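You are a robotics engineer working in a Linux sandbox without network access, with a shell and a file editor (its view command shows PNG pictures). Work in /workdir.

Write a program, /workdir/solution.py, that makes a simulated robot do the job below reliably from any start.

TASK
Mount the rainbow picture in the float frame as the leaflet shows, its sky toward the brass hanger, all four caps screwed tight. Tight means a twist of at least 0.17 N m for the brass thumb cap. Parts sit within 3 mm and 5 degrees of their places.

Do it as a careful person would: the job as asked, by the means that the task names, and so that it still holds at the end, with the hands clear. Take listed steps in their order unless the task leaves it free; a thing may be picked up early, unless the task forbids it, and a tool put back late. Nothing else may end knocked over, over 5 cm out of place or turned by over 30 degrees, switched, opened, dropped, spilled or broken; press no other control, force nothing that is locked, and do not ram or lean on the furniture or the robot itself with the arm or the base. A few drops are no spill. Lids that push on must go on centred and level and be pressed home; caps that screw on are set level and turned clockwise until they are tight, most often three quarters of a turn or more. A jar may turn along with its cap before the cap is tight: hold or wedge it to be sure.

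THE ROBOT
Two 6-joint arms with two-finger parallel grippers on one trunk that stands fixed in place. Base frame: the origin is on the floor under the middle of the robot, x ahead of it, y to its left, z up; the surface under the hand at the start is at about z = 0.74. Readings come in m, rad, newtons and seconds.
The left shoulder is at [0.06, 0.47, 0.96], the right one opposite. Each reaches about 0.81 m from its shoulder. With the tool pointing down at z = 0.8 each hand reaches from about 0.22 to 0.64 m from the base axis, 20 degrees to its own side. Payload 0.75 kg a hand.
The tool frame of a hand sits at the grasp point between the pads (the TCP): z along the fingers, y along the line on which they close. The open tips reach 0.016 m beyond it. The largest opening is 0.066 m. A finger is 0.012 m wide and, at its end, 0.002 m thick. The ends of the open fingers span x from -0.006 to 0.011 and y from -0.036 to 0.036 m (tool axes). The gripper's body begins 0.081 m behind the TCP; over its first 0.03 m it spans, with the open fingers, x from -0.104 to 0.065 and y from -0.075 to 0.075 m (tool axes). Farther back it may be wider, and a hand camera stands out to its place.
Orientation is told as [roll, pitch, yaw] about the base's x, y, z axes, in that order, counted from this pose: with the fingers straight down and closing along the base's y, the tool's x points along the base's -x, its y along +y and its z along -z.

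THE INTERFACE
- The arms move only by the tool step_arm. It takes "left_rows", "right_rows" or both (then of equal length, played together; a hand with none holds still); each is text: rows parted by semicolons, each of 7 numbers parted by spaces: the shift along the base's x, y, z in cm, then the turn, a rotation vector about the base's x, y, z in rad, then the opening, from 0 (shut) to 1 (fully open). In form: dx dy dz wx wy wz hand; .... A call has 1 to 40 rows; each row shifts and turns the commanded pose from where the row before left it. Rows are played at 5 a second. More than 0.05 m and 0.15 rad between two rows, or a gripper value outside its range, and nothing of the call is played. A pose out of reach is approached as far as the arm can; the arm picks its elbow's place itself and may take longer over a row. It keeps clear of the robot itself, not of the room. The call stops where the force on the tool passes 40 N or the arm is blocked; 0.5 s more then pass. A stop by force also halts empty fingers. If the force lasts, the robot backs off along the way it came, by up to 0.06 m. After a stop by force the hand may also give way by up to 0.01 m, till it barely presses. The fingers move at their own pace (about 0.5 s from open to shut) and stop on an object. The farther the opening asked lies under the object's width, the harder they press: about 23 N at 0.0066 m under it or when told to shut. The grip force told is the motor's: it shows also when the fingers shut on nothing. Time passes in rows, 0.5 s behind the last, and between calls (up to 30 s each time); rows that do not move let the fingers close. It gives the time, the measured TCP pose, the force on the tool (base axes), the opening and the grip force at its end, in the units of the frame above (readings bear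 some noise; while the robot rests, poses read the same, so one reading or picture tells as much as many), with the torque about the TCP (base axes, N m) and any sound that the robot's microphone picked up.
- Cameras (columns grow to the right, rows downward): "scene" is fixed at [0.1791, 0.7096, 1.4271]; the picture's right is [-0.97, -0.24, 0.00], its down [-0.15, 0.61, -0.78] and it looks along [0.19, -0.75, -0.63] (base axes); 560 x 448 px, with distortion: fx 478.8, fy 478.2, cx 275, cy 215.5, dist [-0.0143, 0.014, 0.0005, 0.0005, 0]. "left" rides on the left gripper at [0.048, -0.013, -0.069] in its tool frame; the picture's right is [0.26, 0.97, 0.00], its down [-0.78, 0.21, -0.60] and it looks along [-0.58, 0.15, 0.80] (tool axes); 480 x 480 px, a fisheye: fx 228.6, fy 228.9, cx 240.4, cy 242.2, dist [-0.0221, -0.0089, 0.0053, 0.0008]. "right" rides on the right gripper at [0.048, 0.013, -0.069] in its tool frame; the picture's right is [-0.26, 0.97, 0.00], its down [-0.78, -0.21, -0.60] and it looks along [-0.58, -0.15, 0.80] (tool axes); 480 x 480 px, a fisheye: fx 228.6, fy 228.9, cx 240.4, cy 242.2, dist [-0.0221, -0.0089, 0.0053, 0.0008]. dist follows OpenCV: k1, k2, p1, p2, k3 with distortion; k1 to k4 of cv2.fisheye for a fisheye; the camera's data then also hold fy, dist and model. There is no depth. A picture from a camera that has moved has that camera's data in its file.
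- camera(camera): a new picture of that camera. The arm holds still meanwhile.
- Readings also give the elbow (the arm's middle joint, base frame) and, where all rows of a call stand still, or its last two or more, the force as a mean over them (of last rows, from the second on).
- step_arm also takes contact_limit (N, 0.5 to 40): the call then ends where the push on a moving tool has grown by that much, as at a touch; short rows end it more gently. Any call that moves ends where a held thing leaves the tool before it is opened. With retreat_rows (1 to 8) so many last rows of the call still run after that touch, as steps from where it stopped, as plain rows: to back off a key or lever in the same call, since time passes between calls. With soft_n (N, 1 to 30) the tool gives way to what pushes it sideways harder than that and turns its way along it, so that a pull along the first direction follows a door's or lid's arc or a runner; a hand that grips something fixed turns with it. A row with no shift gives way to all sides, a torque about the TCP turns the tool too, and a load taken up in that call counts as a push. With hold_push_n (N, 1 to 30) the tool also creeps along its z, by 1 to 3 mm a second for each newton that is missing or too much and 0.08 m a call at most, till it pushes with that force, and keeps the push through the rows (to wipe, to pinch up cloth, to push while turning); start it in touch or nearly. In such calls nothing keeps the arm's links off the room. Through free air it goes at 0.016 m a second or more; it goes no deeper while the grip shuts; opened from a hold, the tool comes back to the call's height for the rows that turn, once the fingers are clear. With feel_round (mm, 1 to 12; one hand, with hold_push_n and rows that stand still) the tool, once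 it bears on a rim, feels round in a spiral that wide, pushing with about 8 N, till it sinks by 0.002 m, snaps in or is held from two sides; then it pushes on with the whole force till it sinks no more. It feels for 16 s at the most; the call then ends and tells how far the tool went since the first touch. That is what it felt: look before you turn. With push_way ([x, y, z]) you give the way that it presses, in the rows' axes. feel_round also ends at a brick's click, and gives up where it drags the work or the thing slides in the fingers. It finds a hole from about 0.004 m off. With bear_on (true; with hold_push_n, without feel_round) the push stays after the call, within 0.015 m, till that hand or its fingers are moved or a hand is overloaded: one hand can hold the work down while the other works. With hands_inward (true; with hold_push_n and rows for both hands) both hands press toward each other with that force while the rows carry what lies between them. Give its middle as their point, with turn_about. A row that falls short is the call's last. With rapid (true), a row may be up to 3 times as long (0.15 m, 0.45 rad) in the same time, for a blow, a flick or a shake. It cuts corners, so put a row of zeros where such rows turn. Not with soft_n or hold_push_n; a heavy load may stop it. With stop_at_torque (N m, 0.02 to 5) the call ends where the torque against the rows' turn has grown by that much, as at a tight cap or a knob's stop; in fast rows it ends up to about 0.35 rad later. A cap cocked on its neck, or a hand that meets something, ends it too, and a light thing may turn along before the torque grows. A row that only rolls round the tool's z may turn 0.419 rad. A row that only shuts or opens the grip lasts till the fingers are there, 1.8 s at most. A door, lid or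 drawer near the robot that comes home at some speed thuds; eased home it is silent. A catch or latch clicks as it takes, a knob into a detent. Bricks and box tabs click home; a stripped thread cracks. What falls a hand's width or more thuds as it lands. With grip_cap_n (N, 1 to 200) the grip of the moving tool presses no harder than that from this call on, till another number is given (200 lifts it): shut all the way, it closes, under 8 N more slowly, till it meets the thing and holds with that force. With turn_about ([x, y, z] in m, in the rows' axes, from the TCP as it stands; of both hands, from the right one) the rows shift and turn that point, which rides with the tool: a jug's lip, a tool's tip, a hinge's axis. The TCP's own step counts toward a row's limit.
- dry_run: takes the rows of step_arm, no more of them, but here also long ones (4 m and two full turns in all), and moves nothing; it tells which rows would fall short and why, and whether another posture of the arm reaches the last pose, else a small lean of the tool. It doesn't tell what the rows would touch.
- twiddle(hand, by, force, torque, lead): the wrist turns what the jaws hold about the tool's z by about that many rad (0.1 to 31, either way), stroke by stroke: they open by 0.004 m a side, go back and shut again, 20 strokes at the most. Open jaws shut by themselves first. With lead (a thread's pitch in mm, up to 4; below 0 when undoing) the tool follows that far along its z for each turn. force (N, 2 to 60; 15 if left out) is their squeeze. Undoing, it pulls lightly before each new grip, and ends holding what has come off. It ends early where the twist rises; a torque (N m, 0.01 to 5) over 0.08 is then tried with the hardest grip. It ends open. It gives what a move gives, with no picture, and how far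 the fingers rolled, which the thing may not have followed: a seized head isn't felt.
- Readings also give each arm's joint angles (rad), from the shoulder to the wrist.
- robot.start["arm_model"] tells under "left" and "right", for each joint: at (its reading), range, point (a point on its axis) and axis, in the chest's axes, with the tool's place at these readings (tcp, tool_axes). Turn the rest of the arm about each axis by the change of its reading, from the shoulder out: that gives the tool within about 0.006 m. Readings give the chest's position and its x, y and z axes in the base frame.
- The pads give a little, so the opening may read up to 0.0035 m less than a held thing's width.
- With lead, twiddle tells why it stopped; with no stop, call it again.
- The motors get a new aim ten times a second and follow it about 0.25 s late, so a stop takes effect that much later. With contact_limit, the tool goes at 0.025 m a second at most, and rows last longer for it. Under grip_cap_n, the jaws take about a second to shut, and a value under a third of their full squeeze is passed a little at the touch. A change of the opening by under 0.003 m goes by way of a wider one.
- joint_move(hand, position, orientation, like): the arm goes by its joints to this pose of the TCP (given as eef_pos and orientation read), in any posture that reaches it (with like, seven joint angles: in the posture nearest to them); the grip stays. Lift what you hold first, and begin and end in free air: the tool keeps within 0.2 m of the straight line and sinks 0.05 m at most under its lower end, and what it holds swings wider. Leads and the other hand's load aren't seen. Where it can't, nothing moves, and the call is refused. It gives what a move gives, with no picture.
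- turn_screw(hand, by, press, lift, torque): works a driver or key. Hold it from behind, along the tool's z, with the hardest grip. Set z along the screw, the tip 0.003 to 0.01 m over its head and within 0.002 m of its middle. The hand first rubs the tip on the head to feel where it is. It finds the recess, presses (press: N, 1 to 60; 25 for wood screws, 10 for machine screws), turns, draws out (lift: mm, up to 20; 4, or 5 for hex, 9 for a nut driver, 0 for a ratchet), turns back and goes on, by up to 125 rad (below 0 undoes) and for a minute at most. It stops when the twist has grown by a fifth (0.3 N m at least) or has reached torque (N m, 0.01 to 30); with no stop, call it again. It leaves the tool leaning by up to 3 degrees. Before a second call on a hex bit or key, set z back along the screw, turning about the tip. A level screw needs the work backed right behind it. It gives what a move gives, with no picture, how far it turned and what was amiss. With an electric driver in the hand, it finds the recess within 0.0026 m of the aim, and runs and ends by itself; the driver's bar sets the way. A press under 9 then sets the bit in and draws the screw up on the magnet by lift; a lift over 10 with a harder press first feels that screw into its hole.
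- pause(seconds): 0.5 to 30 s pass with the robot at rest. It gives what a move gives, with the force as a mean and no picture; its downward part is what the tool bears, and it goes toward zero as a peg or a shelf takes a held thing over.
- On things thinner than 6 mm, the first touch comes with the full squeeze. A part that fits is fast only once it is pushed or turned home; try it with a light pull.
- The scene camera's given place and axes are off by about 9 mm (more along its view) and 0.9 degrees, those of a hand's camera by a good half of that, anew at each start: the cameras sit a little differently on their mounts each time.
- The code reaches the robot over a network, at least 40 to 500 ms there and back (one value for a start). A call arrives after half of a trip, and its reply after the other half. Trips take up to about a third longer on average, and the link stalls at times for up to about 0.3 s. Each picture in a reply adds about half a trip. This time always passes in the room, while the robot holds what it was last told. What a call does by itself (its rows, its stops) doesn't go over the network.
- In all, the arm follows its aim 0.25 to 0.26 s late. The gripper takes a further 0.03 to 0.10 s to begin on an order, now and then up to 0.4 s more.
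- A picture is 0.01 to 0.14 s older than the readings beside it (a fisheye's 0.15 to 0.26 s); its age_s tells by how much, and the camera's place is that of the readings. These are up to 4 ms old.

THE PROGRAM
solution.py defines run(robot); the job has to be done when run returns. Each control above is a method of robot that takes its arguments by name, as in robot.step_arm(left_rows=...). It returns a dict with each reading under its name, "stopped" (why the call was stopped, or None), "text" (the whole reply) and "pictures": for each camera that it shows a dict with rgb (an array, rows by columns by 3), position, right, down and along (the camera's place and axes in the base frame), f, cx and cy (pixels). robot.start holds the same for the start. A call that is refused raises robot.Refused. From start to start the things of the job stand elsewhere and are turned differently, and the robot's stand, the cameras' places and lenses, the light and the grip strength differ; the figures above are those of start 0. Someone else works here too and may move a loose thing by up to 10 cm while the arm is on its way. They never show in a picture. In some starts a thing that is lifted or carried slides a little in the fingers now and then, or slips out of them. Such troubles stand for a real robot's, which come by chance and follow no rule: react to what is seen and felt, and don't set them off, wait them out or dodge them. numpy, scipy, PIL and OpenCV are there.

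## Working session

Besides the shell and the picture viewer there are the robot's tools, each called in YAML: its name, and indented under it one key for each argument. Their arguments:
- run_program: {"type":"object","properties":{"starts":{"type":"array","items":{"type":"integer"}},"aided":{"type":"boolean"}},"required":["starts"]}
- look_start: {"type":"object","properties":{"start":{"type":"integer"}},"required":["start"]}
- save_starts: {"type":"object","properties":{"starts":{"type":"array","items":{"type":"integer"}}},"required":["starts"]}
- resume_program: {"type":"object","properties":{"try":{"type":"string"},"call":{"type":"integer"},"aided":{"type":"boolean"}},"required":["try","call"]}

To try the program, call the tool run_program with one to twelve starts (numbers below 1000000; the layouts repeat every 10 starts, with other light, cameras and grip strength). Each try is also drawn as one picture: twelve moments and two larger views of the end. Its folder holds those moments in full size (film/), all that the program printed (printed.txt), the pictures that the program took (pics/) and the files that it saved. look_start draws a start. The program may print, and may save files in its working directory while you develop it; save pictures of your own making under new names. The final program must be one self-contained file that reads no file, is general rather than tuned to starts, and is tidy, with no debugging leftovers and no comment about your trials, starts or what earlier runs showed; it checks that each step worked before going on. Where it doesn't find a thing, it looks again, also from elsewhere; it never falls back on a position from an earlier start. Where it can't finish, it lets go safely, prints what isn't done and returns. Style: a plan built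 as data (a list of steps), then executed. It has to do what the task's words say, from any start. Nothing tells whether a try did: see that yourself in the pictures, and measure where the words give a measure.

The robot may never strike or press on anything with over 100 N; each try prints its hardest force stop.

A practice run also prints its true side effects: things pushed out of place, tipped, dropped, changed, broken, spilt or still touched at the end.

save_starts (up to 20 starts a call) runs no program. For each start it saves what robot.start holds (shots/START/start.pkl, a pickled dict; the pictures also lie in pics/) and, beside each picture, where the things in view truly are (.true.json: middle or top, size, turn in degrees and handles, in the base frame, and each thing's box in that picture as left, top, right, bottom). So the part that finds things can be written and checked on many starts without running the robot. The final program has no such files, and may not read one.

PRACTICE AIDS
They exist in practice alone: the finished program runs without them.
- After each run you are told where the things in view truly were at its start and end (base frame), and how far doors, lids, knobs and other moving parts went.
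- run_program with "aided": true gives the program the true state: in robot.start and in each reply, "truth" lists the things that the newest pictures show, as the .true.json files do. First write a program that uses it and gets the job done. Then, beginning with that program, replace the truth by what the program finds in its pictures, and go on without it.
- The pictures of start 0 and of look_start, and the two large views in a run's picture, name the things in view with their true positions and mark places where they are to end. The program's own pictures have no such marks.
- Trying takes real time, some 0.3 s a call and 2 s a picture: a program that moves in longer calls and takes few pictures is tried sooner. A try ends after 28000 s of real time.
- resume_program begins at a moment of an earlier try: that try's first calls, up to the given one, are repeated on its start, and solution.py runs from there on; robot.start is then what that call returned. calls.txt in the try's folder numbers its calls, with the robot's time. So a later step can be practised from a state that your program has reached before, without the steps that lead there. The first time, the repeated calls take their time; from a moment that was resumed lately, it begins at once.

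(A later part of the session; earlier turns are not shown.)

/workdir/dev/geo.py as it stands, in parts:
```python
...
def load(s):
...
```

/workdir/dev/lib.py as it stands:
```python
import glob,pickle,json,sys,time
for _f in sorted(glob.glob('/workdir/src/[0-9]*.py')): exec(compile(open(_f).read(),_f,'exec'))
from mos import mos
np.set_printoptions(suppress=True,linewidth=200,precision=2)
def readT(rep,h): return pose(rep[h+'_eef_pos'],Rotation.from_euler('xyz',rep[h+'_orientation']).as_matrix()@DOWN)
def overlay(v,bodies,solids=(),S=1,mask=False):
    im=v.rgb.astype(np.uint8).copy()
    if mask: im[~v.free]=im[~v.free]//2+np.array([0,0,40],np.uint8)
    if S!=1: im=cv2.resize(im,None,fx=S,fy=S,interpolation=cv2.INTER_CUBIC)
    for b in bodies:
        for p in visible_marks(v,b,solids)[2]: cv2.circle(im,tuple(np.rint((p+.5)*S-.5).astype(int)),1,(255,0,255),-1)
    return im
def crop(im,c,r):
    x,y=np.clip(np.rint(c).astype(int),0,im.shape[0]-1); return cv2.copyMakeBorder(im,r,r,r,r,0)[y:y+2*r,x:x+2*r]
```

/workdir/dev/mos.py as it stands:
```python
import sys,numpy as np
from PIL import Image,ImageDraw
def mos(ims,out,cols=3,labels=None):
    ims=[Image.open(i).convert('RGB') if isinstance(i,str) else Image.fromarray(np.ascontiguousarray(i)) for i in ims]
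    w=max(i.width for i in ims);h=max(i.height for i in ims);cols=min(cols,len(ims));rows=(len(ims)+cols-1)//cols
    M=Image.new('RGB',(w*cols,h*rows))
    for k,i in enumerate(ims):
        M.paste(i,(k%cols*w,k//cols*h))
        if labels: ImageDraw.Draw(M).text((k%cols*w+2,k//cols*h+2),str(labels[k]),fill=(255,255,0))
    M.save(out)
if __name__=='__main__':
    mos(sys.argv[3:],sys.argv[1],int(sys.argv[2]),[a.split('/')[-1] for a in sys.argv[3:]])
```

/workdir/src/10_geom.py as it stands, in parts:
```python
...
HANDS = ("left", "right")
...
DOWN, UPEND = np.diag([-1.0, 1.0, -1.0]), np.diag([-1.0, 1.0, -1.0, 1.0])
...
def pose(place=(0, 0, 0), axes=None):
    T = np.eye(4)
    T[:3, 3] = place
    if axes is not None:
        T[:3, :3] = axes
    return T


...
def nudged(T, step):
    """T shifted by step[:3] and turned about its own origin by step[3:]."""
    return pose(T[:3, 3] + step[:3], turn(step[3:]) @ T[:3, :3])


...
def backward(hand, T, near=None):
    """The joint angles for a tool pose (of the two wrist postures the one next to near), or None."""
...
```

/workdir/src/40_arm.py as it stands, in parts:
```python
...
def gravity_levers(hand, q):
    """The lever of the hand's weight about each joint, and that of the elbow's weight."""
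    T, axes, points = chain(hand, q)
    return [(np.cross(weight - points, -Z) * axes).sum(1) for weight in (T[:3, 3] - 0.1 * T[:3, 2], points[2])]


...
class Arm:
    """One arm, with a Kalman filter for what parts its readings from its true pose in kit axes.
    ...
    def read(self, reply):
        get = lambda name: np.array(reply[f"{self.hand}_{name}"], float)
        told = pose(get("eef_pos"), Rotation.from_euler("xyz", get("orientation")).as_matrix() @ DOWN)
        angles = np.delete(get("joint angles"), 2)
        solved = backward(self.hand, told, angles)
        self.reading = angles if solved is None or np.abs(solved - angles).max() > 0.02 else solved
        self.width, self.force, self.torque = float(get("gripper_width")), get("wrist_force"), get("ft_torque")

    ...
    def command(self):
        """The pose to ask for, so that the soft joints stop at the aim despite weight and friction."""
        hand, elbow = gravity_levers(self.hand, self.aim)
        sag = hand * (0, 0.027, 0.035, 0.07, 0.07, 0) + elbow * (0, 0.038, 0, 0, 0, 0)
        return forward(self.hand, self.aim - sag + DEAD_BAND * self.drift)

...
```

run_program:
  starts: [40,42,44,47]
  aided: true

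```text
start 40: the program ran to its end; ended at 1344 s after 608 calls; force stops 0; side effects: none; picture: runs/010_start40/film.png
truly, at the start (base frame, m): rainbow gem panel middle [0.335, 0.215, 0.776], turned -90.0 degrees; clear acrylic pane middle [0.335, -0.325, 0.775], turned -90.0 degrees; silver spacer middle [0.365, 0.343, 0.758], turned 45.0 degrees; silver spacer middle [0.578, 0.137, 0.749], turned -42.0 degrees; silver spacer middle [0.329, 0.323, 0.758], turned -176.0 degrees; silver spacer middle [0.502, 0.24, 0.758], turned -171.0 degrees; brass thumb cap middle [0.638, -0.359, 0.748], turned -149.0 degrees; brass thumb cap middle [0.582, 0.012, 0.748], turned -77.0 degrees; brass thumb cap middle [0.518, -0.214, 0.756], turned 131.0 degrees; brass thumb cap middle [0.51, -0.349, 0.756], turned 122.0 degrees; walnut frame back middle [0.417, -0.055, 0.774], turned -90.0 degrees; frame project board middle [0.395, -0.055, 0.756], turned -90.0 degrees; pink t-shirt middle [0.564, 0.485, 0.776], its own corners (two of the hem, then the upper outer ends) [[0.557, 0.549, 0.745], [0.544, 0.517, 0.746], [0.583, 0.407, 0.745], [0.532, 0.563, 0.746]], the middle of its top edge [0.596, 0.544, 0.777], 20% lying open
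truly, at the end (base frame, m): rainbow gem panel middle [0.392, -0.055, 0.766], turned -90.0 degrees; clear acrylic pane middle [0.392, -0.055, 0.787], turned -90.0 degrees; silver spacer middle [0.452, 0.031, 0.776], turned -140.0 degrees; silver spacer middle [0.331, -0.138, 0.776], turned -102.0 degrees; silver spacer middle [0.451, -0.139, 0.776], turned 113.0 degrees; silver spacer middle [0.332, 0.032, 0.776], turned -173.0 degrees; brass thumb cap middle [0.331, -0.139, 0.796], turned 22.0 degrees; brass thumb cap middle [0.452, 0.031, 0.796], turned -173.0 degrees; brass thumb cap middle [0.451, -0.139, 0.796], turned 128.0 degrees; brass thumb cap middle [0.332, 0.031, 0.796], turned 114.0 degrees; pink t-shirt middle [0.564, 0.485, 0.776], its own corners (two of the hem, then the upper outer ends) [[0.557, 0.549, 0.745], [0.544, 0.517, 0.746], [0.583, 0.407, 0.745], [0.532, 0.563, 0.746]], the middle of its top edge [0.596, 0.544, 0.777], 20% lying open; walnut frame back middle [0.404, -0.054, 0.774], turned -90.0 degrees; frame project board middle [0.395, -0.055, 0.756], turned -90.0 degrees; white washing basket middle [0.665, 0.49, 0.77], turned -90.0 degrees
While trying to put on the top left spacer: a spacer was no longer in its place.
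The picture is mounted.

start 42: the program ran to its end; ended at 1343 s after 773 calls; force stops 0; side effects: none; picture: runs/010_start42/film.png
truly, at the start (base frame, m): rainbow gem panel middle [0.335, 0.215, 0.776], turned -90.0 degrees; clear acrylic pane middle [0.335, -0.325, 0.775], turned -90.0 degrees; silver spacer middle [0.573, 0.183, 0.749], turned 45.0 degrees; silver spacer middle [0.272, 0.084, 0.758], turned -119.0 degrees; silver spacer middle [0.425, 0.23, 0.758], turned 121.0 degrees; silver spacer middle [0.262, -0.105, 0.758], turned -35.0 degrees; brass thumb cap middle [0.543, -0.261, 0.756], turned -19.0 degrees; brass thumb cap middle [0.527, -0.47, 0.752], turned -178.0 degrees; brass thumb cap middle [0.264, -0.179, 0.756], turned 9.0 degrees; brass thumb cap middle [0.429, -0.489, 0.748], turned 33.0 degrees; walnut frame back middle [0.417, -0.055, 0.774], turned -90.0 degrees; frame project board middle [0.395, -0.055, 0.756], turned -90.0 degrees; pink t-shirt middle [0.564, 0.485, 0.776], its own corners (two of the hem, then the upper outer ends) [[0.557, 0.549, 0.745], [0.544, 0.517, 0.746], [0.583, 0.407, 0.745], [0.532, 0.563, 0.746]], the middle of its top edge [0.596, 0.544, 0.777], 20% lying open; float frame leaflet middle [0.733, 0.031, 0.873], turned -82.0 degrees
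truly, at the end (base frame, m): rainbow gem panel middle [0.399, -0.057, 0.766], turned -90.0 degrees; clear acrylic pane middle [0.399, -0.058, 0.787], turned -90.0 degrees; silver spacer middle [0.459, 0.028, 0.776], turned -11.0 degrees; silver spacer middle [0.458, -0.142, 0.776], turned -20.0 degrees; silver spacer middle [0.339, 0.028, 0.776], turned 112.0 degrees; silver spacer middle [0.338, -0.142, 0.776], turned -35.0 degrees; brass thumb cap middle [0.459, -0.142, 0.796], turned -58.0 degrees; brass thumb cap middle [0.339, -0.142, 0.796], turned 141.0 degrees; brass thumb cap middle [0.339, 0.028, 0.796], turned 6.0 degrees; brass thumb cap middle [0.459, 0.028, 0.796], turned 137.0 degrees; pink t-shirt middle [0.564, 0.485, 0.776], its own corners (two of the hem, then the upper outer ends) [[0.557, 0.549, 0.745], [0.544, 0.517, 0.746], [0.583, 0.407, 0.745], [0.532, 0.563, 0.746]], the middle of its top edge [0.596, 0.544, 0.777], 20% lying open; walnut frame back middle [0.411, -0.057, 0.774], turned -90.0 degrees; white washing basket middle [0.665, 0.49, 0.77], turned -90.0 degrees; frame project board middle [0.395, -0.055, 0.756], turned -90.0 degrees
While trying to put on the top left cap: the cap would not go on its stud.
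The picture is mounted.

start 44: the program ran to its end; ended at 564 s after 318 calls; force stops 0; side effects: none; picture: runs/010_start44/film.png
truly, at the start (base frame, m): rainbow gem panel middle [0.435, 0.165, 0.776], turned -90.0 degrees; clear acrylic pane middle [0.435, -0.375, 0.775], turned -90.0 degrees; silver spacer middle [0.675, 0.216, 0.748], turned -79.0 degrees; silver spacer middle [0.636, 0.101, 0.758], turned 81.0 degrees; silver spacer middle [0.691, -0.169, 0.748], turned -89.0 degrees; silver spacer middle [0.349, 0.193, 0.758], turned -8.0 degrees; brass thumb cap middle [0.616, -0.382, 0.756], turned -53.0 degrees; brass thumb cap middle [0.362, -0.13, 0.756], turned 175.0 degrees; brass thumb cap middle [0.53, -0.436, 0.756], turned 124.0 degrees; brass thumb cap middle [0.614, -0.435, 0.756], turned -131.0 degrees; walnut frame back middle [0.517, -0.105, 0.774], turned -90.0 degrees; frame project board middle [0.495, -0.105, 0.756], turned -90.0 degrees
truly, at the end (base frame, m): rainbow gem panel middle [0.507, -0.107, 0.766], turned -91.0 degrees; clear acrylic pane middle [0.435, -0.375, 0.775], turned -90.0 degrees; silver spacer middle [0.57, -0.024, 0.776], turned 13.0 degrees; silver spacer middle [0.57, -0.025, 0.794], turned 86.0 degrees; silver spacer middle [0.691, -0.169, 0.748], turned -89.0 degrees; silver spacer middle [0.349, 0.193, 0.758], turned -8.0 degrees; brass thumb cap middle [0.616, -0.382, 0.756], turned -53.0 degrees; brass thumb cap middle [0.362, -0.13, 0.756], turned 175.0 degrees; brass thumb cap middle [0.53, -0.436, 0.756], turned 124.0 degrees; brass thumb cap middle [0.614, -0.435, 0.756], turned -131.0 degrees; pink t-shirt middle [0.664, 0.435, 0.776], its own corners (two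 of the hem, then the upper outer ends) [[0.657, 0.499, 0.745], [0.644, 0.467, 0.746], [0.683, 0.357, 0.745], [0.632, 0.513, 0.746]], the middle of its top edge [0.696, 0.494, 0.777], 20% lying open; walnut frame back middle [0.52, -0.108, 0.774], turned -91.0 degrees; frame project board middle [0.495, -0.105, 0.756], turned -90.0 degrees
While trying to put on the top left spacer: the spacer would not go on its stud.
While trying to put on the top right spacer: a spacer cannot be reached.
While trying to put on the top right spacer: a spacer cannot be reached.
While trying to put on the top right spacer: a spacer cannot be reached.
While trying to put on the top right spacer: a spacer cannot be reached.
Not done: put on the top right spacer; put on the bottom left spacer; put on the bottom right spacer; make room for the pane; mount the pane; put on the top left cap; screw; put on the top right cap; screw; put on the bottom left cap; screw; put on the bottom right cap; screw

start 47: the program ran to its end; ended at 1378 s after 607 calls; force stops 0; side effects: none; picture: runs/010_start47/film.png
truly, at the start (base frame, m): rainbow gem panel middle [0.335, 0.215, 0.776], turned -90.0 degrees; clear acrylic pane middle [0.335, -0.325, 0.775], turned -90.0 degrees; silver spacer middle [0.524, 0.338, 0.758], turned -41.0 degrees; silver spacer middle [0.518, 0.209, 0.758], turned -108.0 degrees; silver spacer middle [0.57, 0.257, 0.749], turned -122.0 degrees; silver spacer middle [0.438, 0.288, 0.758], turned 146.0 degrees; brass thumb cap middle [0.486, -0.199, 0.756], turned 100.0 degrees; brass thumb cap middle [0.439, -0.328, 0.756], turned -86.0 degrees; brass thumb cap middle [0.457, -0.45, 0.756], turned 121.0 degrees; brass thumb cap middle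 [0.538, -0.315, 0.756], turned -156.0 degrees; walnut frame back middle [0.417, -0.055, 0.774], turned -90.0 degrees; frame project board middle [0.395, -0.055, 0.756], turned -90.0 degrees
truly, at the end (base frame, m): rainbow gem panel middle [0.395, -0.054, 0.766], turned -90.0 degrees; clear acrylic pane middle [0.396, -0.054, 0.787], turned -90.0 degrees; silver spacer middle [0.336, 0.031, 0.776], turned -130.0 degrees; silver spacer middle [0.335, -0.139, 0.776], turned -60.0 degrees; silver spacer middle [0.456, 0.03, 0.776], turned 155.0 degrees; silver spacer middle [0.454, -0.14, 0.776], turned 7.0 degrees; brass thumb cap middle [0.456, 0.03, 0.796], turned 52.0 degrees; brass thumb cap middle [0.455, -0.14, 0.796], turned -90.0 degrees; brass thumb cap middle [0.336, 0.031, 0.796], turned 33.0 degrees; brass thumb cap middle [0.335, -0.139, 0.796], turned -173.0 degrees; pink t-shirt middle [0.564, 0.485, 0.776], its own corners (two of the hem, then the upper outer ends) [[0.557, 0.549, 0.745], [0.544, 0.517, 0.746], [0.583, 0.407, 0.745], [0.532, 0.563, 0.746]], the middle of its top edge [0.596, 0.544, 0.777], 20% lying open; walnut frame back middle [0.408, -0.055, 0.774], turned -90.0 degrees; frame project board middle [0.395, -0.055, 0.756], turned -90.0 degrees; white washing basket middle [0.665, 0.49, 0.77], turned -90.0 degrees
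The picture is mounted.
```

```bash
cd /workdir; cp -r src old/src_v2; head -75 runs/010_start47/out.txt | cut -c1-190
```

```text
0  == find the frame t=0 [0.0 0.0] 0.00 T(-0 0 34 y-90 t0)
0   plate spot_plates 0.83 [-70.0 270.5 35.0] [0.0 0.0 0.0] T(-70 270 36 y-90 t0) T(-0 0 34 y-90 t0)
0   plate spot_plates 0.60 [-69.9 -268.3 35.0] [0.0 0.0 -0.2] T(-70 -270 35 y-90 t0) T(-0 0 34 y-90 t0)
0  == find the parts t=0 [-0.5 0.9] 0.04 T(-0 0 34 y-90 t0)
32   hollow 1 [0.0 -0.5 -0.9]
32  inspect cap(81 -145 16)0.75 -> cap(81 -144 16)0.73 T(81 -144 16 y100 t0)
38   hollow 1 [-0.4 -0.5 -1.0]
38  inspect cap(34 -273 16)0.74 -> cap(34 -273 16)0.74 T(34 -273 16 y-86 t0)
44   hollow 1 [-0.1 -0.3 -0.2]
44  inspect cap(52 -395 16)0.72 -> cap(51 -395 16)0.74 T(52 -395 16 y121 t0)
50   hollow 1 [-0.1 -0.4 -0.2]
50  inspect cap(133 -261 16)0.69 -> cap(133 -260 16)0.69 T(133 -260 16 y-156 t0)
50  parts spacer(113 264 18)0.75 cap(81 -144 16)0.73 cap(34 -273 16)0.74 spacer(33 343 18)0.73 cap(51 -395 16)0.74 spacer(164 312 9)0.71 spacer(119 393 18)0.69 cap(133 -260 16)0.69
50  == make room for the picture t=132 [-1.5 2.0] 0.01 T(-0 0 34 y-90 t0)
50  == mount the picture t=132 [-1.5 2.0] 0.01 T(-0 0 34 y-90 t0)
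56   approach right [0.6 0.3 1.1 -5.7 4.4 -1.2]
62   approach left [0.2 0.7 0.2 1.6 0.3 2.7]
65   lifted 3.50 T(-71 236 108 y-91 t13)
67   plate watch_plate 0.80 [-2.6 21.1 96.9] [12.8 0.1 -0.9] T(-2 20 97 y-91 t13) T(-0 0 34 y-90 t0)
69   plate watch_plate 0.79 [2.0 -0.2 86.3] [12.5 -0.2 0.0] T(2 -2 86 y-90 t12) T(-0 0 34 y-90 t0)
71   plate watch_plate 0.80 [0.5 -2.0 82.9] [12.1 -0.2 0.0] T(1 -3 83 y-90 t12) T(-0 0 34 y-90 t0)
73   plate watch_plate 0.81 [0.7 -2.7 77.6] [12.4 -0.2 0.1] T(1 -4 78 y-90 t12) T(-0 0 34 y-90 t0)
73  hook_on False
76   plate watch_plate 0.79 [-1.4 23.8 95.0] [12.8 0.5 0.2] T(-1 22 95 y-90 t13) T(-0 0 34 y-90 t0)
78   plate watch_plate 0.79 [0.0 -0.9 85.9] [12.5 -0.1 0.2] T(1 -2 86 y-90 t12) T(-0 0 34 y-90 t0)
80   plate watch_plate 0.80 [-1.1 -1.6 82.7] [12.0 -0.3 -0.1] T(-1 -3 83 y-90 t12) T(-0 0 34 y-90 t0)
82   plate watch_plate 0.80 [-1.1 -1.8 82.9] [11.9 0.3 -0.0] T(0 -3 83 y-90 t12) T(-0 0 34 y-90 t0)
84   plate watch_plate 0.80 [-0.1 -1.8 83.0] [11.9 -0.2 0.1] T(0 -3 83 y-90 t12) T(-0 0 34 y-90 t0)
86   plate watch_plate 0.82 [0.9 -2.1 76.5] [12.8 -0.1 -0.1] T(1 -4 77 y-90 t13) T(-0 0 34 y-90 t0)
86  hook_on True
89   plate let_down 0.83 [0.7 0.9 47.5] [0.1 0.1 -0.1] T(1 0 48 y-90 t0) T(-0 0 34 y-90 t0)
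89  let_down True
94   plate mount_plate 0.81 [-0.1 1.5 24.2] [0.0 0.0 0.0] T(0 1 26 y-90 t0) T(-0 0 34 y-90 t0)
94  == put on the top left spacer t=231 [-0.1 0.4] 0.00 T(-0 0 34 y-90 t0)
94  pick spacer(164 312 9)0.71 left cost 0.08 lean -11
97   refit pick 0.64 [165.6 312.7 9.0] T(165 312 9 y-122 t0) sup 0.41
99  weak view left 0.34 [[20, 49], [45, 141], [0, 0]]
99   refit pick 0.71 [165.2 312.6 9.0] T(165 312 9 y-122 t0) sup 0.34
101  weak view left 0.27 [[3, 22], [17, 56], [0, 0]]
101   refit pick 0.60 [165.1 312.4 9.0] T(165 312 9 y-122 t0) sup 0.27
103  weak view left 0.24 [[2, 22], [18, 60], [0, 0]]
103   refit pick 0.57 [164.5 312.6 9.0] T(165 312 9 y-122 t0) sup 0.24
104   caught 16.40 [-0.2 0.0 -1.0]
107   load bring 0.55 0.55 [0.2 -0.2 0.3 -2.8] at [58.1 82.6 83.2] T(58 82 83 y155 t1) sup 0.83 F [-0.1 1.1 2.8]
109   load steer 0.54 0.54 [0.2 -0.1 0.2 -4.8] at [60.5 84.6 73.3] T(60 84 73 y155 t0) sup 0.82 F [2.6 -1.9 3.9]
111   load steer 0.53 0.53 [0.4 -0.3 0.2 -6.2] at [60.1 86.6 69.3] T(59 86 69 y156 t0) sup 0.82 F [12.6 -12.3 -2.9]
113   load slip_on 0.51 0.52 [0.4 -0.2 0.1 -5.3] at [60.4 86.3 57.7] T(60 85 58 y156 t0) sup 0.82 F [-2.4 1.7 3.2]
113  slip_on True
117   refit release 0.67 [61.3 85.7 35.2] T(61 85 36 y156 t0) sup 0.88
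117  == put on the top right spacer t=285 [0.5 1.0] 0.06 T(-0 0 34 y-90 t0)
117  pick spacer(33 343 18)0.73 left cost 2.21 lean -45
119   refit pick 0.76 [32.9 343.0 18.0] T(33 343 18 y146 t0) sup 0.74
121   refit pick 0.73 [33.4 343.2 18.0] T(33 343 18 y146 t0) sup 0.71
123   refit pick 0.68 [33.4 343.3 18.0] T(33 343 18 y146 t0) sup 0.71
124   caught 16.70 [0.0 -0.0 -0.1]
126   load bring 0.67 0.69 [0.1 -0.2 0.2 3.1] at [61.6 -82.9 82.2] T(61 -84 83 y7 t1) sup 0.69 F [-4.9 11.0 2.2]
128   load steer 0.66 0.67 [0.2 -0.2 0.0 -0.4] at [61.5 -86.3 74.5] T(61 -87 75 y7 t1) sup 0.69 F [-10.4 18.8 3.2]
130   load steer 0.71 0.71 [0.2 -0.2 0.1 0.9] at [59.6 -83.9 67.4] T(59 -85 68 y7 t1) sup 0.72 F [12.4 -19.5 -5.1]
132   load steer 0.67 0.67 [0.2 -0.2 0.1 -1.0] at [60.0 -86.3 74.0] T(60 -87 74 y7 t1) sup 0.70 F [-4.2 4.6 -3.6]
134   load steer 0.71 0.71 [0.1 -0.1 0.2 2.4] at [59.3 -85.7 69.8] T(59 -86 70 y7 t1) sup 0.71 F [12.3 -20.3 -4.5]
136   load steer 0.72 0.72 [0.2 -0.2 0.1 1.0] at [60.2 -84.2 70.9] T(60 -85 71 y7 t1) sup 0.72 F [-2.1 2.2 -4.6]
138   load slip_on 0.67 0.68 [0.2 -0.2 -0.1 -2.2] at [61.6 -87.4 67.2] T(61 -88 67 y7 t1) sup 0.70 F [-3.5 6.8 3.8]
141   load steer 0.68 0.68 [0.2 -0.2 0.1 0.5] at [60.5 -83.2 67.1] T(60 -83 67 y7 t1) sup 0.71 F [9.8 -13.9 -2.5]
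143   load steer 0.65 0.65 [0.2 -0.1 0.1 0.2] at [60.2 -85.9 76.3] T(60 -86 77 y7 t1) sup 0.70 F [4.6 -9.3 -4.7]
145   load steer 0.69 0.69 [0.2 -0.2 -0.0 -2.8] at [60.7 -86.3 77.0] T(61 -87 77 y7 t1) sup 0.70 F [3.7 -4.2 3.2]
147   load steer 0.73 0.73 [0.2 -0.2 0.1 1.4] at [59.2 -83.4 69.0] T(59 -84 69 y7 t1) sup 0.71 F [4.5 -6.7 1.9]
149   load steer 0.69 0.69 [0.1 -0.2 0.2 2.1] at [60.4 -84.1 73.2] T(60 -84 74 y7 t0) sup 0.71 F [-12.4 18.4 2.8]
151   load slip_on 0.66 0.66 [0.3 -0.1 0.2 2.2] at [60.1 -84.1 57.4] T(60 -84 58 y7 t0) sup 0.76 F [-2.4 6.8 3.4]
151  slip_on True
155   refit release 0.61 [60.2 -85.3 35.2] T(60 -86 36 y8 t0) sup 0.76
155  == put on the bottom left spacer t=346 [0.0 0.1] 0.07 T(-0 0 34 y-90 t0)
155  pick spacer(119 393 18)0.69 left cost 0.00 lean -0
158   refit pick 0.72 [119.1 393.2 18.0] T(119 393 18 y-41 t0) sup 0.78
160   refit pick 0.64 [119.0 393.1 18.0] T(119 393 18 y-41 t0) sup 0.76
162   refit pick 0.63 [119.1 393.3 18.0] T(119 393 18 y-41 t0) sup 0.74
```

```bash
cd /workdir && python3 - <<'E'
import re
for s in (47,40):
    L=open(f'runs/010_start{s}/out.txt').read().split('== screw')[1:]
    for k,b in enumerate(L):
        t=[l for l in b.split('\n') if ' turn ' in l]; sh=[l for l in b.split('\n') if 'shut' in l]
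        print(s,k,len(sh),sh[-1])
        for l in t[-7:]: print('   ',re.sub(r' +',' ',l.split('turn')[1]))
E
```

```text
47 0 11 344   shut 22.80 31.30 [6.0 20.0 -11.0]
     2.40 2.41 tot 24.10 F [-18.0 15.1 0.6] M [-17.0 -20.0 15.0] w 22.50 T(60 84 57 y128 t0) T(-0 -1 34 y-90 t0)
     0.90 0.87 tot 24.98 F [7.4 -10.3 -0.1] M [30.0 6.0 20.0] w 22.80 T(59 84 56 y77 t0) T(-0 -1 34 y-90 t0)
     0.25 0.23 tot 25.20 F [8.0 -11.2 -1.2] M [18.0 4.0 27.0] w 22.70 T(59 84 56 y64 t0) T(-0 -1 34 y-90 t0)
     0.25 0.09 tot 25.29 F [-7.1 4.4 2.8] M [12.0 8.0 29.0] w 22.40 T(59 84 56 y59 t0) T(-0 -1 34 y-90 t0)
     0.25 0.09 tot 25.38 F [-9.5 7.2 2.0] M [-18.0 10.0 49.0] w 22.90 T(59 84 56 y54 t0) T(-0 -1 34 y-90 t0)
     0.25 0.02 tot 25.39 F [-12.0 8.7 2.2] M [-14.0 -2.0 34.0] w 23.00 T(59 84 56 y53 t0) T(-0 -1 34 y-90 t0)
     0.25 0.00 tot 25.39 F [-13.9 10.2 3.7] M [-5.0 -8.0 26.0] w 22.70 T(59 84 56 y53 t0) T(-0 -1 34 y-90 t0)
47 1 5 444   shut 23.40 8.80 [0.0 -14.0 -12.0]
     2.60 2.58 tot 21.54 F [3.5 0.8 0.0] M [3.0 11.0 13.0] w 23.30 T(57 -89 57 y121 t0) T(-2 -3 34 y-91 t0)
     2.80 2.81 tot 24.35 F [2.3 1.8 2.8] M [-12.0 22.0 10.0] w 23.40 T(57 -89 56 y-40 t0) T(-2 -4 34 y-91 t0)
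     0.65 0.65 tot 24.99 F [6.3 6.2 1.3] M [-14.0 15.0 14.0] w 23.40 T(57 -89 56 y-77 t0) T(-2 -4 34 y-91 t0)
     0.25 0.12 tot 25.12 F [8.7 7.6 0.2] M [-5.0 11.0 18.0] w 23.40 T(57 -89 56 y-84 t0) T(-2 -4 34 y-91 t0)
     0.25 0.10 tot 25.22 F [0.6 1.6 0.4] M [3.0 -18.0 24.0] w 23.50 T(57 -89 56 y-90 t0) T(-2 -4 34 y-91 t0)
     0.25 0.00 tot 25.22 F [1.0 0.2 0.6] M [6.0 -21.0 16.0] w 23.70 T(56 -90 56 y-90 t0) T(-2 -4 34 y-91 t0)
     0.25 0.02 tot 25.24 F [5.8 4.1 -0.4] M [7.0 -3.0 21.0] w 23.30 T(56 -90 56 y-91 t0) T(-2 -4 34 y-91 t0)
47 2 5 526   shut 23.30 14.70 [12.0 7.0 -5.0]
     2.60 2.58 tot 21.57 F [1.6 -1.8 1.3] M [-8.0 -15.0 12.0] w 23.20 T(-66 88 57 y-113 t0) T(-7 2 34 y-91 t0)
     2.80 2.79 tot 24.36 F [-4.3 8.5 0.3] M [-17.0 -11.0 12.0] w 23.10 T(-68 89 56 y87 t0) T(-9 3 34 y-91 t0)
     0.64 0.63 tot 24.99 F [2.8 -6.0 -0.1] M [-14.0 -5.0 19.0] w 22.90 T(-68 89 56 y51 t0) T(-9 3 34 y-91 t0)
     0.25 0.21 tot 25.20 F [5.6 -11.1 -0.5] M [2.0 16.0 20.0] w 22.90 T(-68 89 56 y39 t0) T(-9 3 34 y-91 t0)
     0.25 0.10 tot 25.31 F [6.1 -8.1 0.4] M [6.0 -4.0 24.0] w 22.90 T(-68 89 56 y33 t0) T(-9 3 34 y-91 t0)
     0.25 0.00 tot 25.31 F [2.6 -2.8 0.3] M [-8.0 -9.0 25.0] w 23.50 T(-68 89 56 y33 t0) T(-9 3 34 y-91 t0)
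     0.25 0.02 tot 25.32 F [7.5 -11.5 -0.2] M [-5.0 11.0 21.0] w 23.40 T(-68 89 56 y32 t0) T(-9 3 34 y-91 t0)
47 3 5 592   shut 22.80 31.20 [-31.0 -15.0 -2.0]
     2.80 2.79 tot 24.36 F [0.7 1.3 2.3] M [-9.0 13.0 7.0] w 22.80 T(-70 -84 56 y-111 t0) T(-9 0 34 y-90 t0)
     0.64 0.65 tot 25.01 F [3.5 2.9 1.6] M [-10.0 11.0 14.0] w 22.80 T(-70 -84 56 y-148 t0) T(-9 0 34 y-90 t0)
     0.25 0.24 tot 25.25 F [6.3 8.2 0.8] M [-13.0 14.0 24.0] w 22.80 T(-70 -84 56 y-162 t0) T(-9 0 34 y-90 t0)
     0.25 0.12 tot 25.38 F [3.0 2.6 -0.6] M [14.0 -12.0 40.0] w 23.00 T(-70 -84 56 y-169 t0) T(-9 0 34 y-90 t0)
     0.25 0.05 tot 25.43 F [4.9 7.0 -0.8] M [-20.0 1.0 40.0] w 23.20 T(-70 -84 56 y-172 t0) T(-9 0 34 y-90 t0)
     0.25 0.00 tot 25.43 F [1.8 2.8 0.0] M [17.0 -6.0 21.0] w 22.90 T(-70 -84 56 y-172 t0) T(-9 0 34 y-90 t0)
     0.25 0.00 tot 25.43 F [0.8 2.4 0.2] M [16.0 -13.0 26.0] w 22.50 T(-70 -84 56 y-172 t0) T(-9 0 34 y-90 t0)
40 0 10 344   shut 22.80 33.20 [-12.0 -17.0 -8.0]
     2.80 2.79 tot 22.38 F [-16.6 15.4 2.0] M [-13.0 -6.0 15.0] w 22.90 T(56 89 57 y1 t0) T(-2 3 34 y-89 t0)
     2.62 2.60 tot 24.98 F [-14.4 12.7 1.3] M [-12.0 -26.0 22.0] w 22.60 T(56 89 56 y-148 t0) T(-2 3 34 y-89 t0)
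     0.18 0.16 tot 25.13 F [-15.3 12.4 0.8] M [-2.0 -18.0 26.0] w 22.60 T(56 89 56 y-157 t0) T(-2 3 34 y-89 t0)
     0.25 0.19 tot 25.32 F [3.7 -4.7 -0.3] M [-12.0 -12.0 35.0] w 22.80 T(55 90 56 y-167 t0) T(-2 3 34 y-88 t0)
     0.25 0.05 tot 25.38 F [5.1 -8.7 -0.7] M [-11.0 -9.0 30.0] w 23.10 T(55 89 56 y-170 t0) T(-2 3 34 y-88 t0)
     0.25 0.00 tot 25.38 F [11.2 -14.5 -0.4] M [13.0 5.0 30.0] w 22.70 T(55 90 56 y-170 t0) T(-2 3 34 y-88 t0)
     0.25 0.02 tot 25.39 F [10.4 -15.7 -1.2] M [9.0 9.0 36.0] w 22.70 T(55 90 56 y-171 t0) T(-2 3 34 y-88 t0)
40 1 5 434   shut 23.60 8.20 [2.0 8.0 -12.0]
     2.60 2.58 tot 21.49 F [4.9 2.3 1.8] M [4.0 -4.0 15.0] w 23.70 T(52 -87 57 y-22 t0) T(-7 -1 34 y-91 t0)
     2.80 2.79 tot 24.28 F [-4.6 -4.8 0.1] M [-4.0 -18.0 10.0] w 23.30 T(51 -88 57 y178 t0) T(-7 -2 34 y-91 t0)
     0.72 0.66 tot 24.94 F [7.4 6.3 1.1] M [-3.0 9.0 16.0] w 23.20 T(51 -88 56 y140 t0) T(-7 -2 34 y-91 t0)
     0.25 0.14 tot 25.08 F [4.8 4.2 -0.4] M [-2.0 -13.0 21.0] w 23.20 T(51 -88 56 y132 t0) T(-7 -2 34 y-91 t0)
     0.25 0.09 tot 25.17 F [8.6 5.9 -1.0] M [8.0 0.0 15.0] w 23.10 T(51 -88 56 y127 t0) T(-8 -2 34 y-91 t0)
     0.25 0.00 tot 25.17 F [3.1 1.2 -1.4] M [12.0 -3.0 18.0] w 23.70 T(51 -88 56 y127 t0) T(-8 -2 34 y-91 t0)
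     0.25 0.00 tot 25.17 F [-0.8 -1.8 0.1] M [7.0 -12.0 19.0] w 23.60 T(51 -88 56 y127 t0) T(-8 -2 34 y-91 t0)
40 2 5 525   shut 23.70 12.30 [-1.0 1.0 -6.0]
     2.80 2.81 tot 24.45 F [-5.2 9.6 1.1] M [-19.0 -5.0 16.0] w 23.70 T(-69 87 56 y162 t0) T(-10 0 34 y-91 t0)
     0.55 0.54 tot 24.99 F [6.6 -10.3 1.2] M [8.0 11.0 25.0] w 23.70 T(-69 87 56 y131 t0) T(-10 0 34 y-91 t0)
     0.25 0.12 tot 25.12 F [7.5 -10.7 1.1] M [5.0 18.0 20.0] w 23.20 T(-69 87 56 y124 t0) T(-10 0 34 y-91 t0)
     0.25 0.10 tot 25.22 F [6.1 -9.8 -0.5] M [-7.0 4.0 31.0] w 23.10 T(-69 87 56 y118 t0) T(-10 0 34 y-91 t0)
     0.25 0.09 tot 25.31 F [5.1 -6.6 0.2] M [-16.0 -11.0 29.0] w 22.70 T(-69 87 56 y113 t0) T(-10 1 34 y-91 t0)
     0.25 0.00 tot 25.31 F [7.1 -10.7 0.4] M [11.0 11.0 22.0] w 22.40 T(-71 87 56 y113 t0) T(-12 1 34 y-91 t0)
     0.25 0.02 tot 25.32 F [7.5 -8.9 -0.3] M [9.0 15.0 18.0] w 20.90 T(-72 88 56 y113 t0) T(-13 2 34 y-90 t0)
40 3 5 592   shut 23.10 32.90 [12.0 -5.0 7.0]
     0.60 0.61 tot 25.01 F [4.2 5.1 4.3] M [-1.0 25.0 9.0] w 23.10 T(-73 -84 56 y49 t0) T(-13 1 34 y-90 t0)
     0.25 0.24 tot 25.25 F [5.4 7.1 1.7] M [-13.0 17.0 26.0] w 23.10 T(-73 -84 56 y35 t0) T(-13 1 34 y-90 t0)
     0.25 0.10 tot 25.36 F [5.6 7.1 -0.2] M [-8.0 1.0 38.0] w 23.20 T(-73 -84 56 y29 t0) T(-13 1 34 y-90 t0)
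     0.25 0.02 tot 25.38 F [6.7 7.5 -1.0] M [-8.0 12.0 19.0] w 22.80 T(-73 -84 56 y28 t0) T(-13 1 34 y-90 t0)
     0.25 0.09 tot 25.46 F [4.7 4.5 -0.9] M [1.0 7.0 38.0] w 22.50 T(-73 -84 56 y23 t0) T(-13 1 34 y-90 t0)
     0.25 0.00 tot 25.46 F [5.2 5.1 0.6] M [-11.0 17.0 35.0] w 22.80 T(-73 -84 56 y23 t0) T(-13 1 34 y-90 t0)
     0.25 0.02 tot 25.48 F [5.6 5.7 0.0] M [-24.0 18.0 25.0] w 22.80 T(-73 -84 56 y22 t0) T(-13 1 34 y-90 t0)
```

```bash
cd /workdir && grep -c '!!' runs/010_*/out.txt; sed -n '3,200p' runs/010_start44/out.txt | grep -v hollow | sed 's/  */ /g; s/T(-0 0 34 y-90 t0)//' | cut -c1-150 | head -90
```

```text
runs/010_start40/out.txt:0
runs/010_start42/out.txt:1
runs/010_start44/out.txt:0
runs/010_start47/out.txt:0
0 plate spot_plates 0.53 [-69.5 -270.3 35.0] [0.0 0.0 -0.1] T(-70 -270 35 y-90 t0) T(0 0 34 y-90 t0)
0 == find the parts t=0 [0.5 -0.4] -0.03 T(0 0 34 y-90 t0)
32 inspect cap(109 -331 16)0.74 -> cap(109 -331 16)0.71 T(109 -330 16 y-131 t0)
38 inspect cap(-143 -26 16)0.73 -> cap(-144 -25 16)0.74 T(-143 -25 16 y175 t0)
44 inspect cap(111 -278 16)0.73 -> cap(111 -277 16)0.73 T(111 -277 16 y-53 t0)
50 inspect cap(25 -331 16)0.71 -> cap(25 -331 16)0.69 T(25 -331 16 y124 t0)
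57 inspect spacerL8(170 321 9)0.68 -> spacerL10(170 321 9)0.63 T(170 321 8 y-79 t90)
64 inspect spacerL90(-113 -162 18)0.37 -> None T(186 -64 8 y-89 t90)
71 inspect spacerL0(-135 177 46)0.34 -> None T(-156 298 18 y-8 t0)
71 parts spacer(-156 297 18)0.78 spacer(131 205 18)0.75 cap(109 -331 16)0.71 cap(-144 -25 16)0.74 cap(111 -277 16)0.73 cap(25 -331 16)0.69 spacerL10(1
102 inspect spacerL73(232 -140 9)0.37 -> None T(186 -64 8 y-89 t90)
102 parts spacer(-156 297 18)0.78 spacer(131 205 18)0.75 cap(109 -331 16)0.71 cap(-144 -25 16)0.74 cap(111 -277 16)0.73 cap(25 -331 16)0.69 spacerL10(
135 inspect spacerL-1(-136 178 46)0.34 -> None T(-156 298 18 y-8 t0)
135 parts spacer(-156 297 18)0.78 spacer(131 205 18)0.75 cap(109 -331 16)0.71 cap(-144 -25 16)0.74 cap(111 -277 16)0.73 cap(25 -331 16)0.69 spacerL10(
166 inspect spacerL2(186 -64 9)0.57 -> spacerL1(185 -64 9)0.61 T(186 -64 8 y-89 t90)
166 parts spacer(-156 297 18)0.78 spacer(131 205 18)0.75 cap(109 -331 16)0.71 cap(-144 -25 16)0.74 cap(111 -277 16)0.73 cap(25 -331 16)0.69 spacerL10(
166 == make room for the picture t=356 [-1.2 0.5] -0.05 T(0 0 34 y-90 t0)
166 == mount the picture t=356 [-1.2 0.5] -0.05 T(0 0 34 y-90 t0)
172 approach right [-0.2 -0.3 -0.4 1.5 -0.2 3.9]
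178 approach left [0.4 0.7 0.3 -0.8 0.4 3.2]
181 lifted 3.90 T(-71 238 107 y-91 t13)
183 plate watch_plate 0.72 [-0.6 20.9 99.1] [12.6 0.3 -0.6] T(0 20 99 y-91 t12) T(0 0 34 y-90 t0)
185 plate watch_plate 0.81 [-0.7 -2.5 86.0] [12.3 -0.4 -0.1] T(0 -3 86 y-90 t12) T(0 0 34 y-90 t0)
187 plate watch_plate 0.76 [-0.6 -2.8 82.1] [12.1 0.1 0.0] T(0 -4 82 y-90 t12) T(0 0 34 y-90 t0)
189 plate watch_plate 0.75 [1.0 -2.5 75.5] [13.0 0.4 0.2] T(1 -3 76 y-90 t13) T(0 0 34 y-90 t0)
189 hook_on True
192 plate let_down 0.81 [0.9 1.6 47.5] [1.3 0.4 0.1] T(1 1 48 y-90 t1) T(0 0 34 y-90 t0)
192 let_down True
197 plate mount_plate 0.81 [-0.6 1.5 24.2] [0.0 0.0 -0.1] T(-1 1 26 y-90 t0) T(0 0 34 y-90 t0)
197 == put on the top left spacer t=416 [0.1 0.6] 0.03 T(0 0 34 y-90 t0)
197 pick spacerL10(170 321 9)0.63 left cost 1.97 lean -51
200 refit pick 0.54 [170.0 321.8 9.0] T(170 321 8 y-79 t90) sup 0.76
202 refit pick 0.58 [170.4 321.4 9.0] T(170 321 8 y-79 t90) sup 0.76
204 refit pick 0.50 [172.0 321.8 9.0] T(170 321 8 y-79 t90) sup 0.68
205 caught 15.90 [-1.1 0.0 -0.8]
207 load bring 0.69 0.69 [0.2 -0.0 0.1 -0.1] at [60.1 83.3 83.7] T(60 83 84 y2 t179) sup 0.74 F [2.3 -2.1 3.7]
209 load steer 0.68 0.68 [0.2 -0.0 0.1 -0.2] at [61.3 87.5 69.9] T(61 87 71 y2 t180) sup 0.77 F [-9.1 11.5 4.0]
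211 load steer 0.61 0.61 [0.1 -0.0 0.1 -1.0] at [61.1 86.2 71.5] T(60 84 72 y3 t179) sup 0.76 F [-8.6 11.9 4.7]
213 load steer 0.64 0.65 [0.3 -0.1 -0.0 -0.1] at [59.6 83.8 71.7] T(59 83 72 y3 t179) sup 0.76 F [9.1 -10.6 -4.7]
215 load steer 0.68 0.68 [0.3 -0.1 -0.0 0.8] at [59.0 85.0 68.4] T(60 85 70 y3 t179) sup 0.76 F [8.7 -11.4 -6.2]
217 load steer 0.68 0.69 [0.3 -0.1 -0.2 -1.2] at [60.9 87.2 69.7] T(61 86 71 y3 t179) sup 0.73 F [-0.2 0.7 -4.5]
219 load slip_on 0.66 0.67 [0.2 -0.0 0.1 -0.7] at [62.1 84.3 65.8] T(62 84 67 y3 t179) sup 0.76 F [-6.8 8.2 5.9]
222 load steer 0.68 0.68 [0.2 -0.0 -0.0 -2.7] at [59.7 85.5 70.9] T(59 85 72 y3 t180) sup 0.77 F [1.6 -0.9 -0.6]
224 load slip_on 0.66 0.66 [0.3 -0.0 -0.0 0.0] at [60.9 82.6 66.4] T(61 82 67 y3 t179) sup 0.76 F [-4.4 5.6 4.3]
227 load steer 0.66 0.66 [0.1 -0.0 0.1 -0.5] at [60.2 84.5 74.2] T(60 83 76 y3 t179) sup 0.77 F [-9.6 11.7 3.0]
229 load slip_on 0.67 0.67 [0.2 -0.0 0.1 -0.8] at [61.5 83.3 65.8] T(61 83 67 y3 t179) sup 0.77 F [-11.1 14.3 8.6]
232 load steer 0.69 0.69 [0.2 0.0 0.1 0.7] at [61.2 86.3 69.0] T(62 87 70 y3 t179) sup 0.77 F [10.6 -13.9 -6.2]
234 load steer 0.71 0.72 [0.3 -0.0 0.0 0.2] at [62.1 89.4 69.4] T(62 89 71 y3 t179) sup 0.76 F [2.5 -3.8 -5.9]
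236 load steer 0.64 0.64 [0.1 -0.0 0.0 -2.6] at [62.1 86.1 72.6] T(62 84 75 y3 t180) sup 0.77 F [-1.6 2.9 -3.8]
238 load slip_on 0.66 0.66 [0.2 -0.0 0.1 0.6] at [63.6 82.5 66.1] T(63 82 67 y3 t179) sup 0.77 F [-8.6 10.7 5.3]
241 load steer 0.63 0.64 [0.3 -0.1 -0.2 -0.5] at [60.1 84.0 72.1] T(59 83 73 y3 t180) sup 0.74 F [8.5 -10.6 -5.7]
243 load slip_on 0.65 0.65 [0.4 -0.1 -0.1 2.0] at [61.0 81.4 66.4] T(60 81 67 y3 t179) sup 0.73 F [-5.0 7.1 4.4]
246 load steer 0.66 0.67 [0.2 -0.0 0.0 -0.2] at [61.1 84.0 75.1] T(63 83 79 y3 t179) sup 0.76 F [-9.0 12.2 2.7]
248 load steer 0.68 0.69 [0.4 -0.1 -0.0 2.2] at [64.3 84.2 75.4] T(64 84 77 y3 t179) sup 0.73 F [-9.4 12.4 4.3]
250 load steer 0.66 0.66 [0.3 -0.0 -0.1 0.7] at [62.7 83.6 73.0] T(62 83 74 y2 t180) sup 0.74 F [1.7 -2.2 1.9]
252 load slip_on 0.68 0.68 [0.3 -0.1 -0.0 -0.4] at [62.9 82.7 65.8] T(63 82 67 y3 t179) sup 0.76 F [-9.0 11.2 9.4]
255 load steer 0.73 0.74 [0.3 -0.1 -0.1 -1.5] at [59.9 84.8 66.5] T(59 84 67 y3 t179) sup 0.76 F [11.1 -13.4 -5.9]
257 load steer 0.68 0.68 [0.2 0.0 -0.0 -2.4] at [62.4 88.1 70.1] T(63 88 72 y3 t179) sup 0.77 F [10.4 -13.6 -6.3]
259 load steer 0.69 0.69 [0.3 -0.0 0.0 -0.2] at [62.5 87.3 72.2] T(61 85 73 y3 t180) sup 0.75 F [1.1 -1.0 -5.8]
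261 load steer 0.68 0.68 [0.2 0.0 0.1 -0.9] at [61.3 85.0 72.8] T(61 84 74 y2 t180) sup 0.77 F [-3.9 4.2 1.9]
263 load slip_on 0.69 0.70 [0.2 -0.0 -0.1 -4.6] at [63.8 84.5 64.7] T(63 84 66 y3 t179) sup 0.77 F [-9.9 10.6 4.8]
264 slip_on False
264 TROUBLE the spacer would not go on its stud
264 TROUBLE a pose is out of reach
265 pick spacer(131 205 18)0.75 left cost 1.35 lean -39
268 refit pick 0.70 [130.7 207.2 18.0] T(131 206 18 y81 t0) sup 0.84
270 refit pick 0.65 [130.6 207.2 18.0] T(131 206 18 y81 t0) sup 0.82
272 refit pick 0.64 [130.8 207.0 18.0] T(131 206 18 y81 t0) sup 0.86
273 caught 16.10 [0.1 0.0 0.0]
276 load bring 0.68 0.71 [-0.1 -0.1 -0.1 1.2] at [60.2 82.1 83.2] T(60 81 83 y87 t1) sup 0.80 F [1.2 -2.1 3.6]
278 load steer 0.66 0.69 [-0.1 -0.2 -0.2 0.7] at [61.4 80.9 79.8] T(61 79 79 y87 t1) sup 0.79 F [-8.7 7.6 7.9]
280 load steer 0.74 0.75 [-0.1 -0.1 0.0 3.5] at [64.8 88.7 67.3] T(64 88 67 y88 t1) sup 0.81 F [-7.3 7.8 4.3]
282 load steer 0.69 0.69 [-0.1 -0.1 0.0 2.9] at [64.0 87.4 67.2] T(63 86 67 y87 t1) sup 0.82 F [11.0 -10.6 -2.2]
284 load steer 0.64 0.65 [-0.0 -0.1 -0.1 3.3] at [60.6 85.5 66.7] T(60 84 67 y87 t1) sup 0.81 F [9.4 -8.3 -3.9]
286 load steer 0.62 0.62 [-0.0 -0.1 -0.1 2.9] at [58.1 83.4 68.5] T(58 82 70 y87 t1) sup 0.81 F [5.0 -6.0 -5.1]
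288 load slip_on 0.77 0.77 [-0.1 -0.1 0.1 2.8] at [64.1 83.0 66.6] T(63 82 67 y87 t0) sup 0.82 F [-10.7 12.3 4.9]
291 load steer 0.72 0.73 [-0.1 -0.1 -0.0 1.6] at [65.0 82.6 75.0] T(65 82 75 y87 t0) sup 0.82 F [-1.5 0.9 0.3]
293 load steer 0.68 0.68 [-0.1 -0.2 -0.2 1.1] at [61.8 85.8 69.9] T(61 84 71 y87 t1) sup 0.79 F [15.1 -14.7 -5.6]
295 load steer 0.65 0.66 [-0.1 -0.1 -0.1 0.3] at [60.0 83.9 71.5] T(59 82 72 y86 t1) sup 0.81 F [12.6 -13.9 -5.0]
297 load steer 0.68 0.69 [-0.1 -0.1 -0.0 3.4] at [62.3 86.4 72.0] T(63 86 73 y87 t1) sup 0.80 F [-9.4 10.6 1.0]
299 load steer 0.71 0.72 [-0.1 -0.2 -0.1 0.5] at [63.1 85.8 74.3] T(62 84 75 y87 t0) sup 0.79 F [-10.6 11.7 1.2]
301 load slip_on 0.62 0.64 [-0.1 -0.0 -0.0 2.6] at [62.1 84.3 59.3] T(61 83 60 y87 t0) sup 0.83 F [0.7 1.1 2.9]
301 slip_on True
305 refit release 0.26 [66.7 80.4 35.2] T(65 81 36 y13 t180) sup 0.79
307 refit release 0.34 [66.9 80.8 35.2] T(65 81 36 y13 t180) sup 0.72
307 == put on the top right spacer t=541 [4.1 -1.8] -1.07 T(3 -3 34 y-91 t0)
307 TROUBLE a spacer cannot be reached
310 TROUBLE a spacer cannot be reached
312 TROUBLE a spacer cannot be reached
314 TROUBLE a spacer cannot be reached
```

```bash
cd /workdir/dev && cat > act.py <<'E'
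from lib import *
def series(d):
    P=pickle.load(open(d+'/log.pkl','rb')); out={h:[] for h in HANDS}
    for h in HANDS:
        first=[r for n,k,r in P['log'] if n=='step_arm'][0]; C=None; steps=[]
        for i,(n,k,r) in enumerate(P['log']):
            if n=='step_arm' and h+'_rows' in k: a=Arm(h); a.read(r); steps.append((i,np.array([x.split() for x in k[h+'_rows'].split(';')],float),a.reading,r))
        tot=np.zeros(3); est=[]
        for i,rows,q,r in steps[:60]:
            tot=tot+rows[:,:3].sum(0)/100; a=Arm(h); a.aim=q; est.append(a.command()[:3,3]-tot)
        C=pose(np.median(est,0),DOWN); qc=backward(h,C); qp=None
        for i,rows,q,r in steps:
            Q=[qc]
            for v in rows: C=nudged(C,np.r_[v[:3]/100,v[3:6]]); qc=backward(h,C,qc); Q.append(qc)
            if qc is None or r['stopped']: break
            sag=lambda q:(lambda a,b:a*(0,.027,.035,.07,.07,0)+b*(0,.038,0,0,0,0))(*gravity_levers(h,q))
            out[h].append(dict(i=i,Q=np.array(Q)+sag(q),q=q,qp=qp,h=h,rows=rows,r=r,d=d)); qp=q
    return out['left'][1:]+out['right'][1:]
if __name__=='__main__':
    S=series('../runs/010_start44')
    for s in S:
        if s['h']=='left' and 205<s['i']<245: print(s['i'],len(s['rows']),'dcmd',np.round((s['Q'][-1]-s['Q'][0])*1e3),'dq',np.round((s['q']-s['qp'])*1e3,1),'cmd-q',np.round((s['Q'][-1]-s['q'])*1e3))
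E
python3 act.py | sed 's/\.  */ /g; s/  */ /g'
```

```text
206 36 dcmd [ 378 -90 51 -207 -155 -3100.] dq [ 375.4 -92 41.3 -227.2 -149 -3083 ] cmd-q [ 1 15 -4 27 7 -23.]
208 3 dcmd [-12 22 -23 15 1 -15.] dq [ -6.3 19.6 -3.2 15.8 -1.1 -15.5] cmd-q [ -4 17 -24 26 9 -23.]
210 1 dcmd [12 0 -3 1 6 17.] dq [ 4.2 2.9 -13.1 13.3 11.9 0.9] cmd-q [ 4 14 -14 13 3 -7.]
212 1 dcmd [ 1 -24 17 -8 -9 2.] dq [ 3.1 -0.1 3.8 -14.6 -3.3 14.6] cmd-q [ 2 -10 -1 20 -2 -20.]
214 1 dcmd [-12 -2 4 7 -2 -18.] dq [-4 0.9 6.8 -0.6 -9 -5.4] cmd-q [ -6 -14 -3 28 4 -32.]
216 1 dcmd [ -1 -3 -16 1 8 -2.] dq [ -3.2 -1.1 -6.4 22.9 7.5 -29.3] cmd-q [ -4 -15 -12 6 5 -4.]
218 5 dcmd [ 12 48 -0 -51 -20 69.] dq [ 3.2 15.6 -5.7 -49.3 -12.7 63.2] cmd-q [ 4 17 -7 4 -2 1.]
220 5 dcmd [ 0 -51 17 40 19 -53.] dq [ 0.2 -15.5 6.8 47 15.4 -52.6] cmd-q [ 4 -19 3 -3 1 1.]
221 1 dcmd [ 1 24 -9 -1 0 7.] dq [ 2.2 0.3 -1 -18.3 1 18.7] cmd-q [ 3 5 -5 15 0 -10.]
223 5 dcmd [ -9 26 -7 -39 -22 45.] dq [ -0.6 11.2 1.7 -35.7 -25.5 44.3] cmd-q [ -6 20 -14 11 4 -10.]
225 5 dcmd [ 1 -51 17 40 19 -53.] dq [ -0.5 -17.4 9.6 22.1 14 -32 ] cmd-q [ -4 -14 -7 29 9 -32.]
226 1 dcmd [ 8 29 -24 10 4 -10.] dq [ -0.2 1.2 -17.1 33.5 10.4 -36.6] cmd-q [ 4 14 -13 6 3 -5.]
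228 5 dcmd [ 1 31 -6 -43 -17 58.] dq [ 1.4 22.3 -7.2 -36.2 -7.9 45.7] cmd-q [ 3 22 -12 -1 -7 7.]
230 5 dcmd [ 0 -51 17 39 19 -52.] dq [ -1.4 -12.8 8.8 29.5 4.3 -32.2] cmd-q [ 5 -16 -4 9 8 -13.]
231 1 dcmd [-14 -2 9 -12 -11 19.] dq [ -3.7 -4.1 9.1 -15.8 -5.3 20.2] cmd-q [ -5 -15 -4 13 3 -14.]
233 1 dcmd [ -1 -2 -8 8 7 -21.] dq [ -1 -1.6 -0.1 5.9 10.8 -18 ] cmd-q [ -5 -16 -11 15 -1 -18.]
235 1 dcmd [ 11 6 -11 2 -8 -2.] dq [ 1.7 -0.9 -10.8 10.3 -5.7 -11.1] cmd-q [ 4 -9 -12 7 -3 -8.]
237 5 dcmd [ 1 45 -2 -47 -16 61.] dq [ 1.4 21 -7 -44 -16.1 55 ] cmd-q [ 4 15 -7 5 -4 -2.]
239 5 dcmd [ 0 -51 17 41 19 -54.] dq [ 1.2 -19 8.7 27.9 14.6 -37.5] cmd-q [ 3 -17 1 18 1 -19.]
240 1 dcmd [3 6 2 2 3 3.] dq [ 1.8 -0.8 3.5 5.9 -0.5 -2.8] cmd-q [ 4 -10 -1 14 4 -13.]
242 5 dcmd [ -1 43 -16 -38 -17 49.] dq [ 0.8 16 -7.3 -25.8 -13 33.2] cmd-q [ 2 17 -9 1 -0 3.]
244 5 dcmd [ 1 -51 17 40 19 -53.] dq [ 0.7 -18.2 6.4 28.3 17.5 -39.4] cmd-q [ 2 -16 1 14 1 -11.]
```

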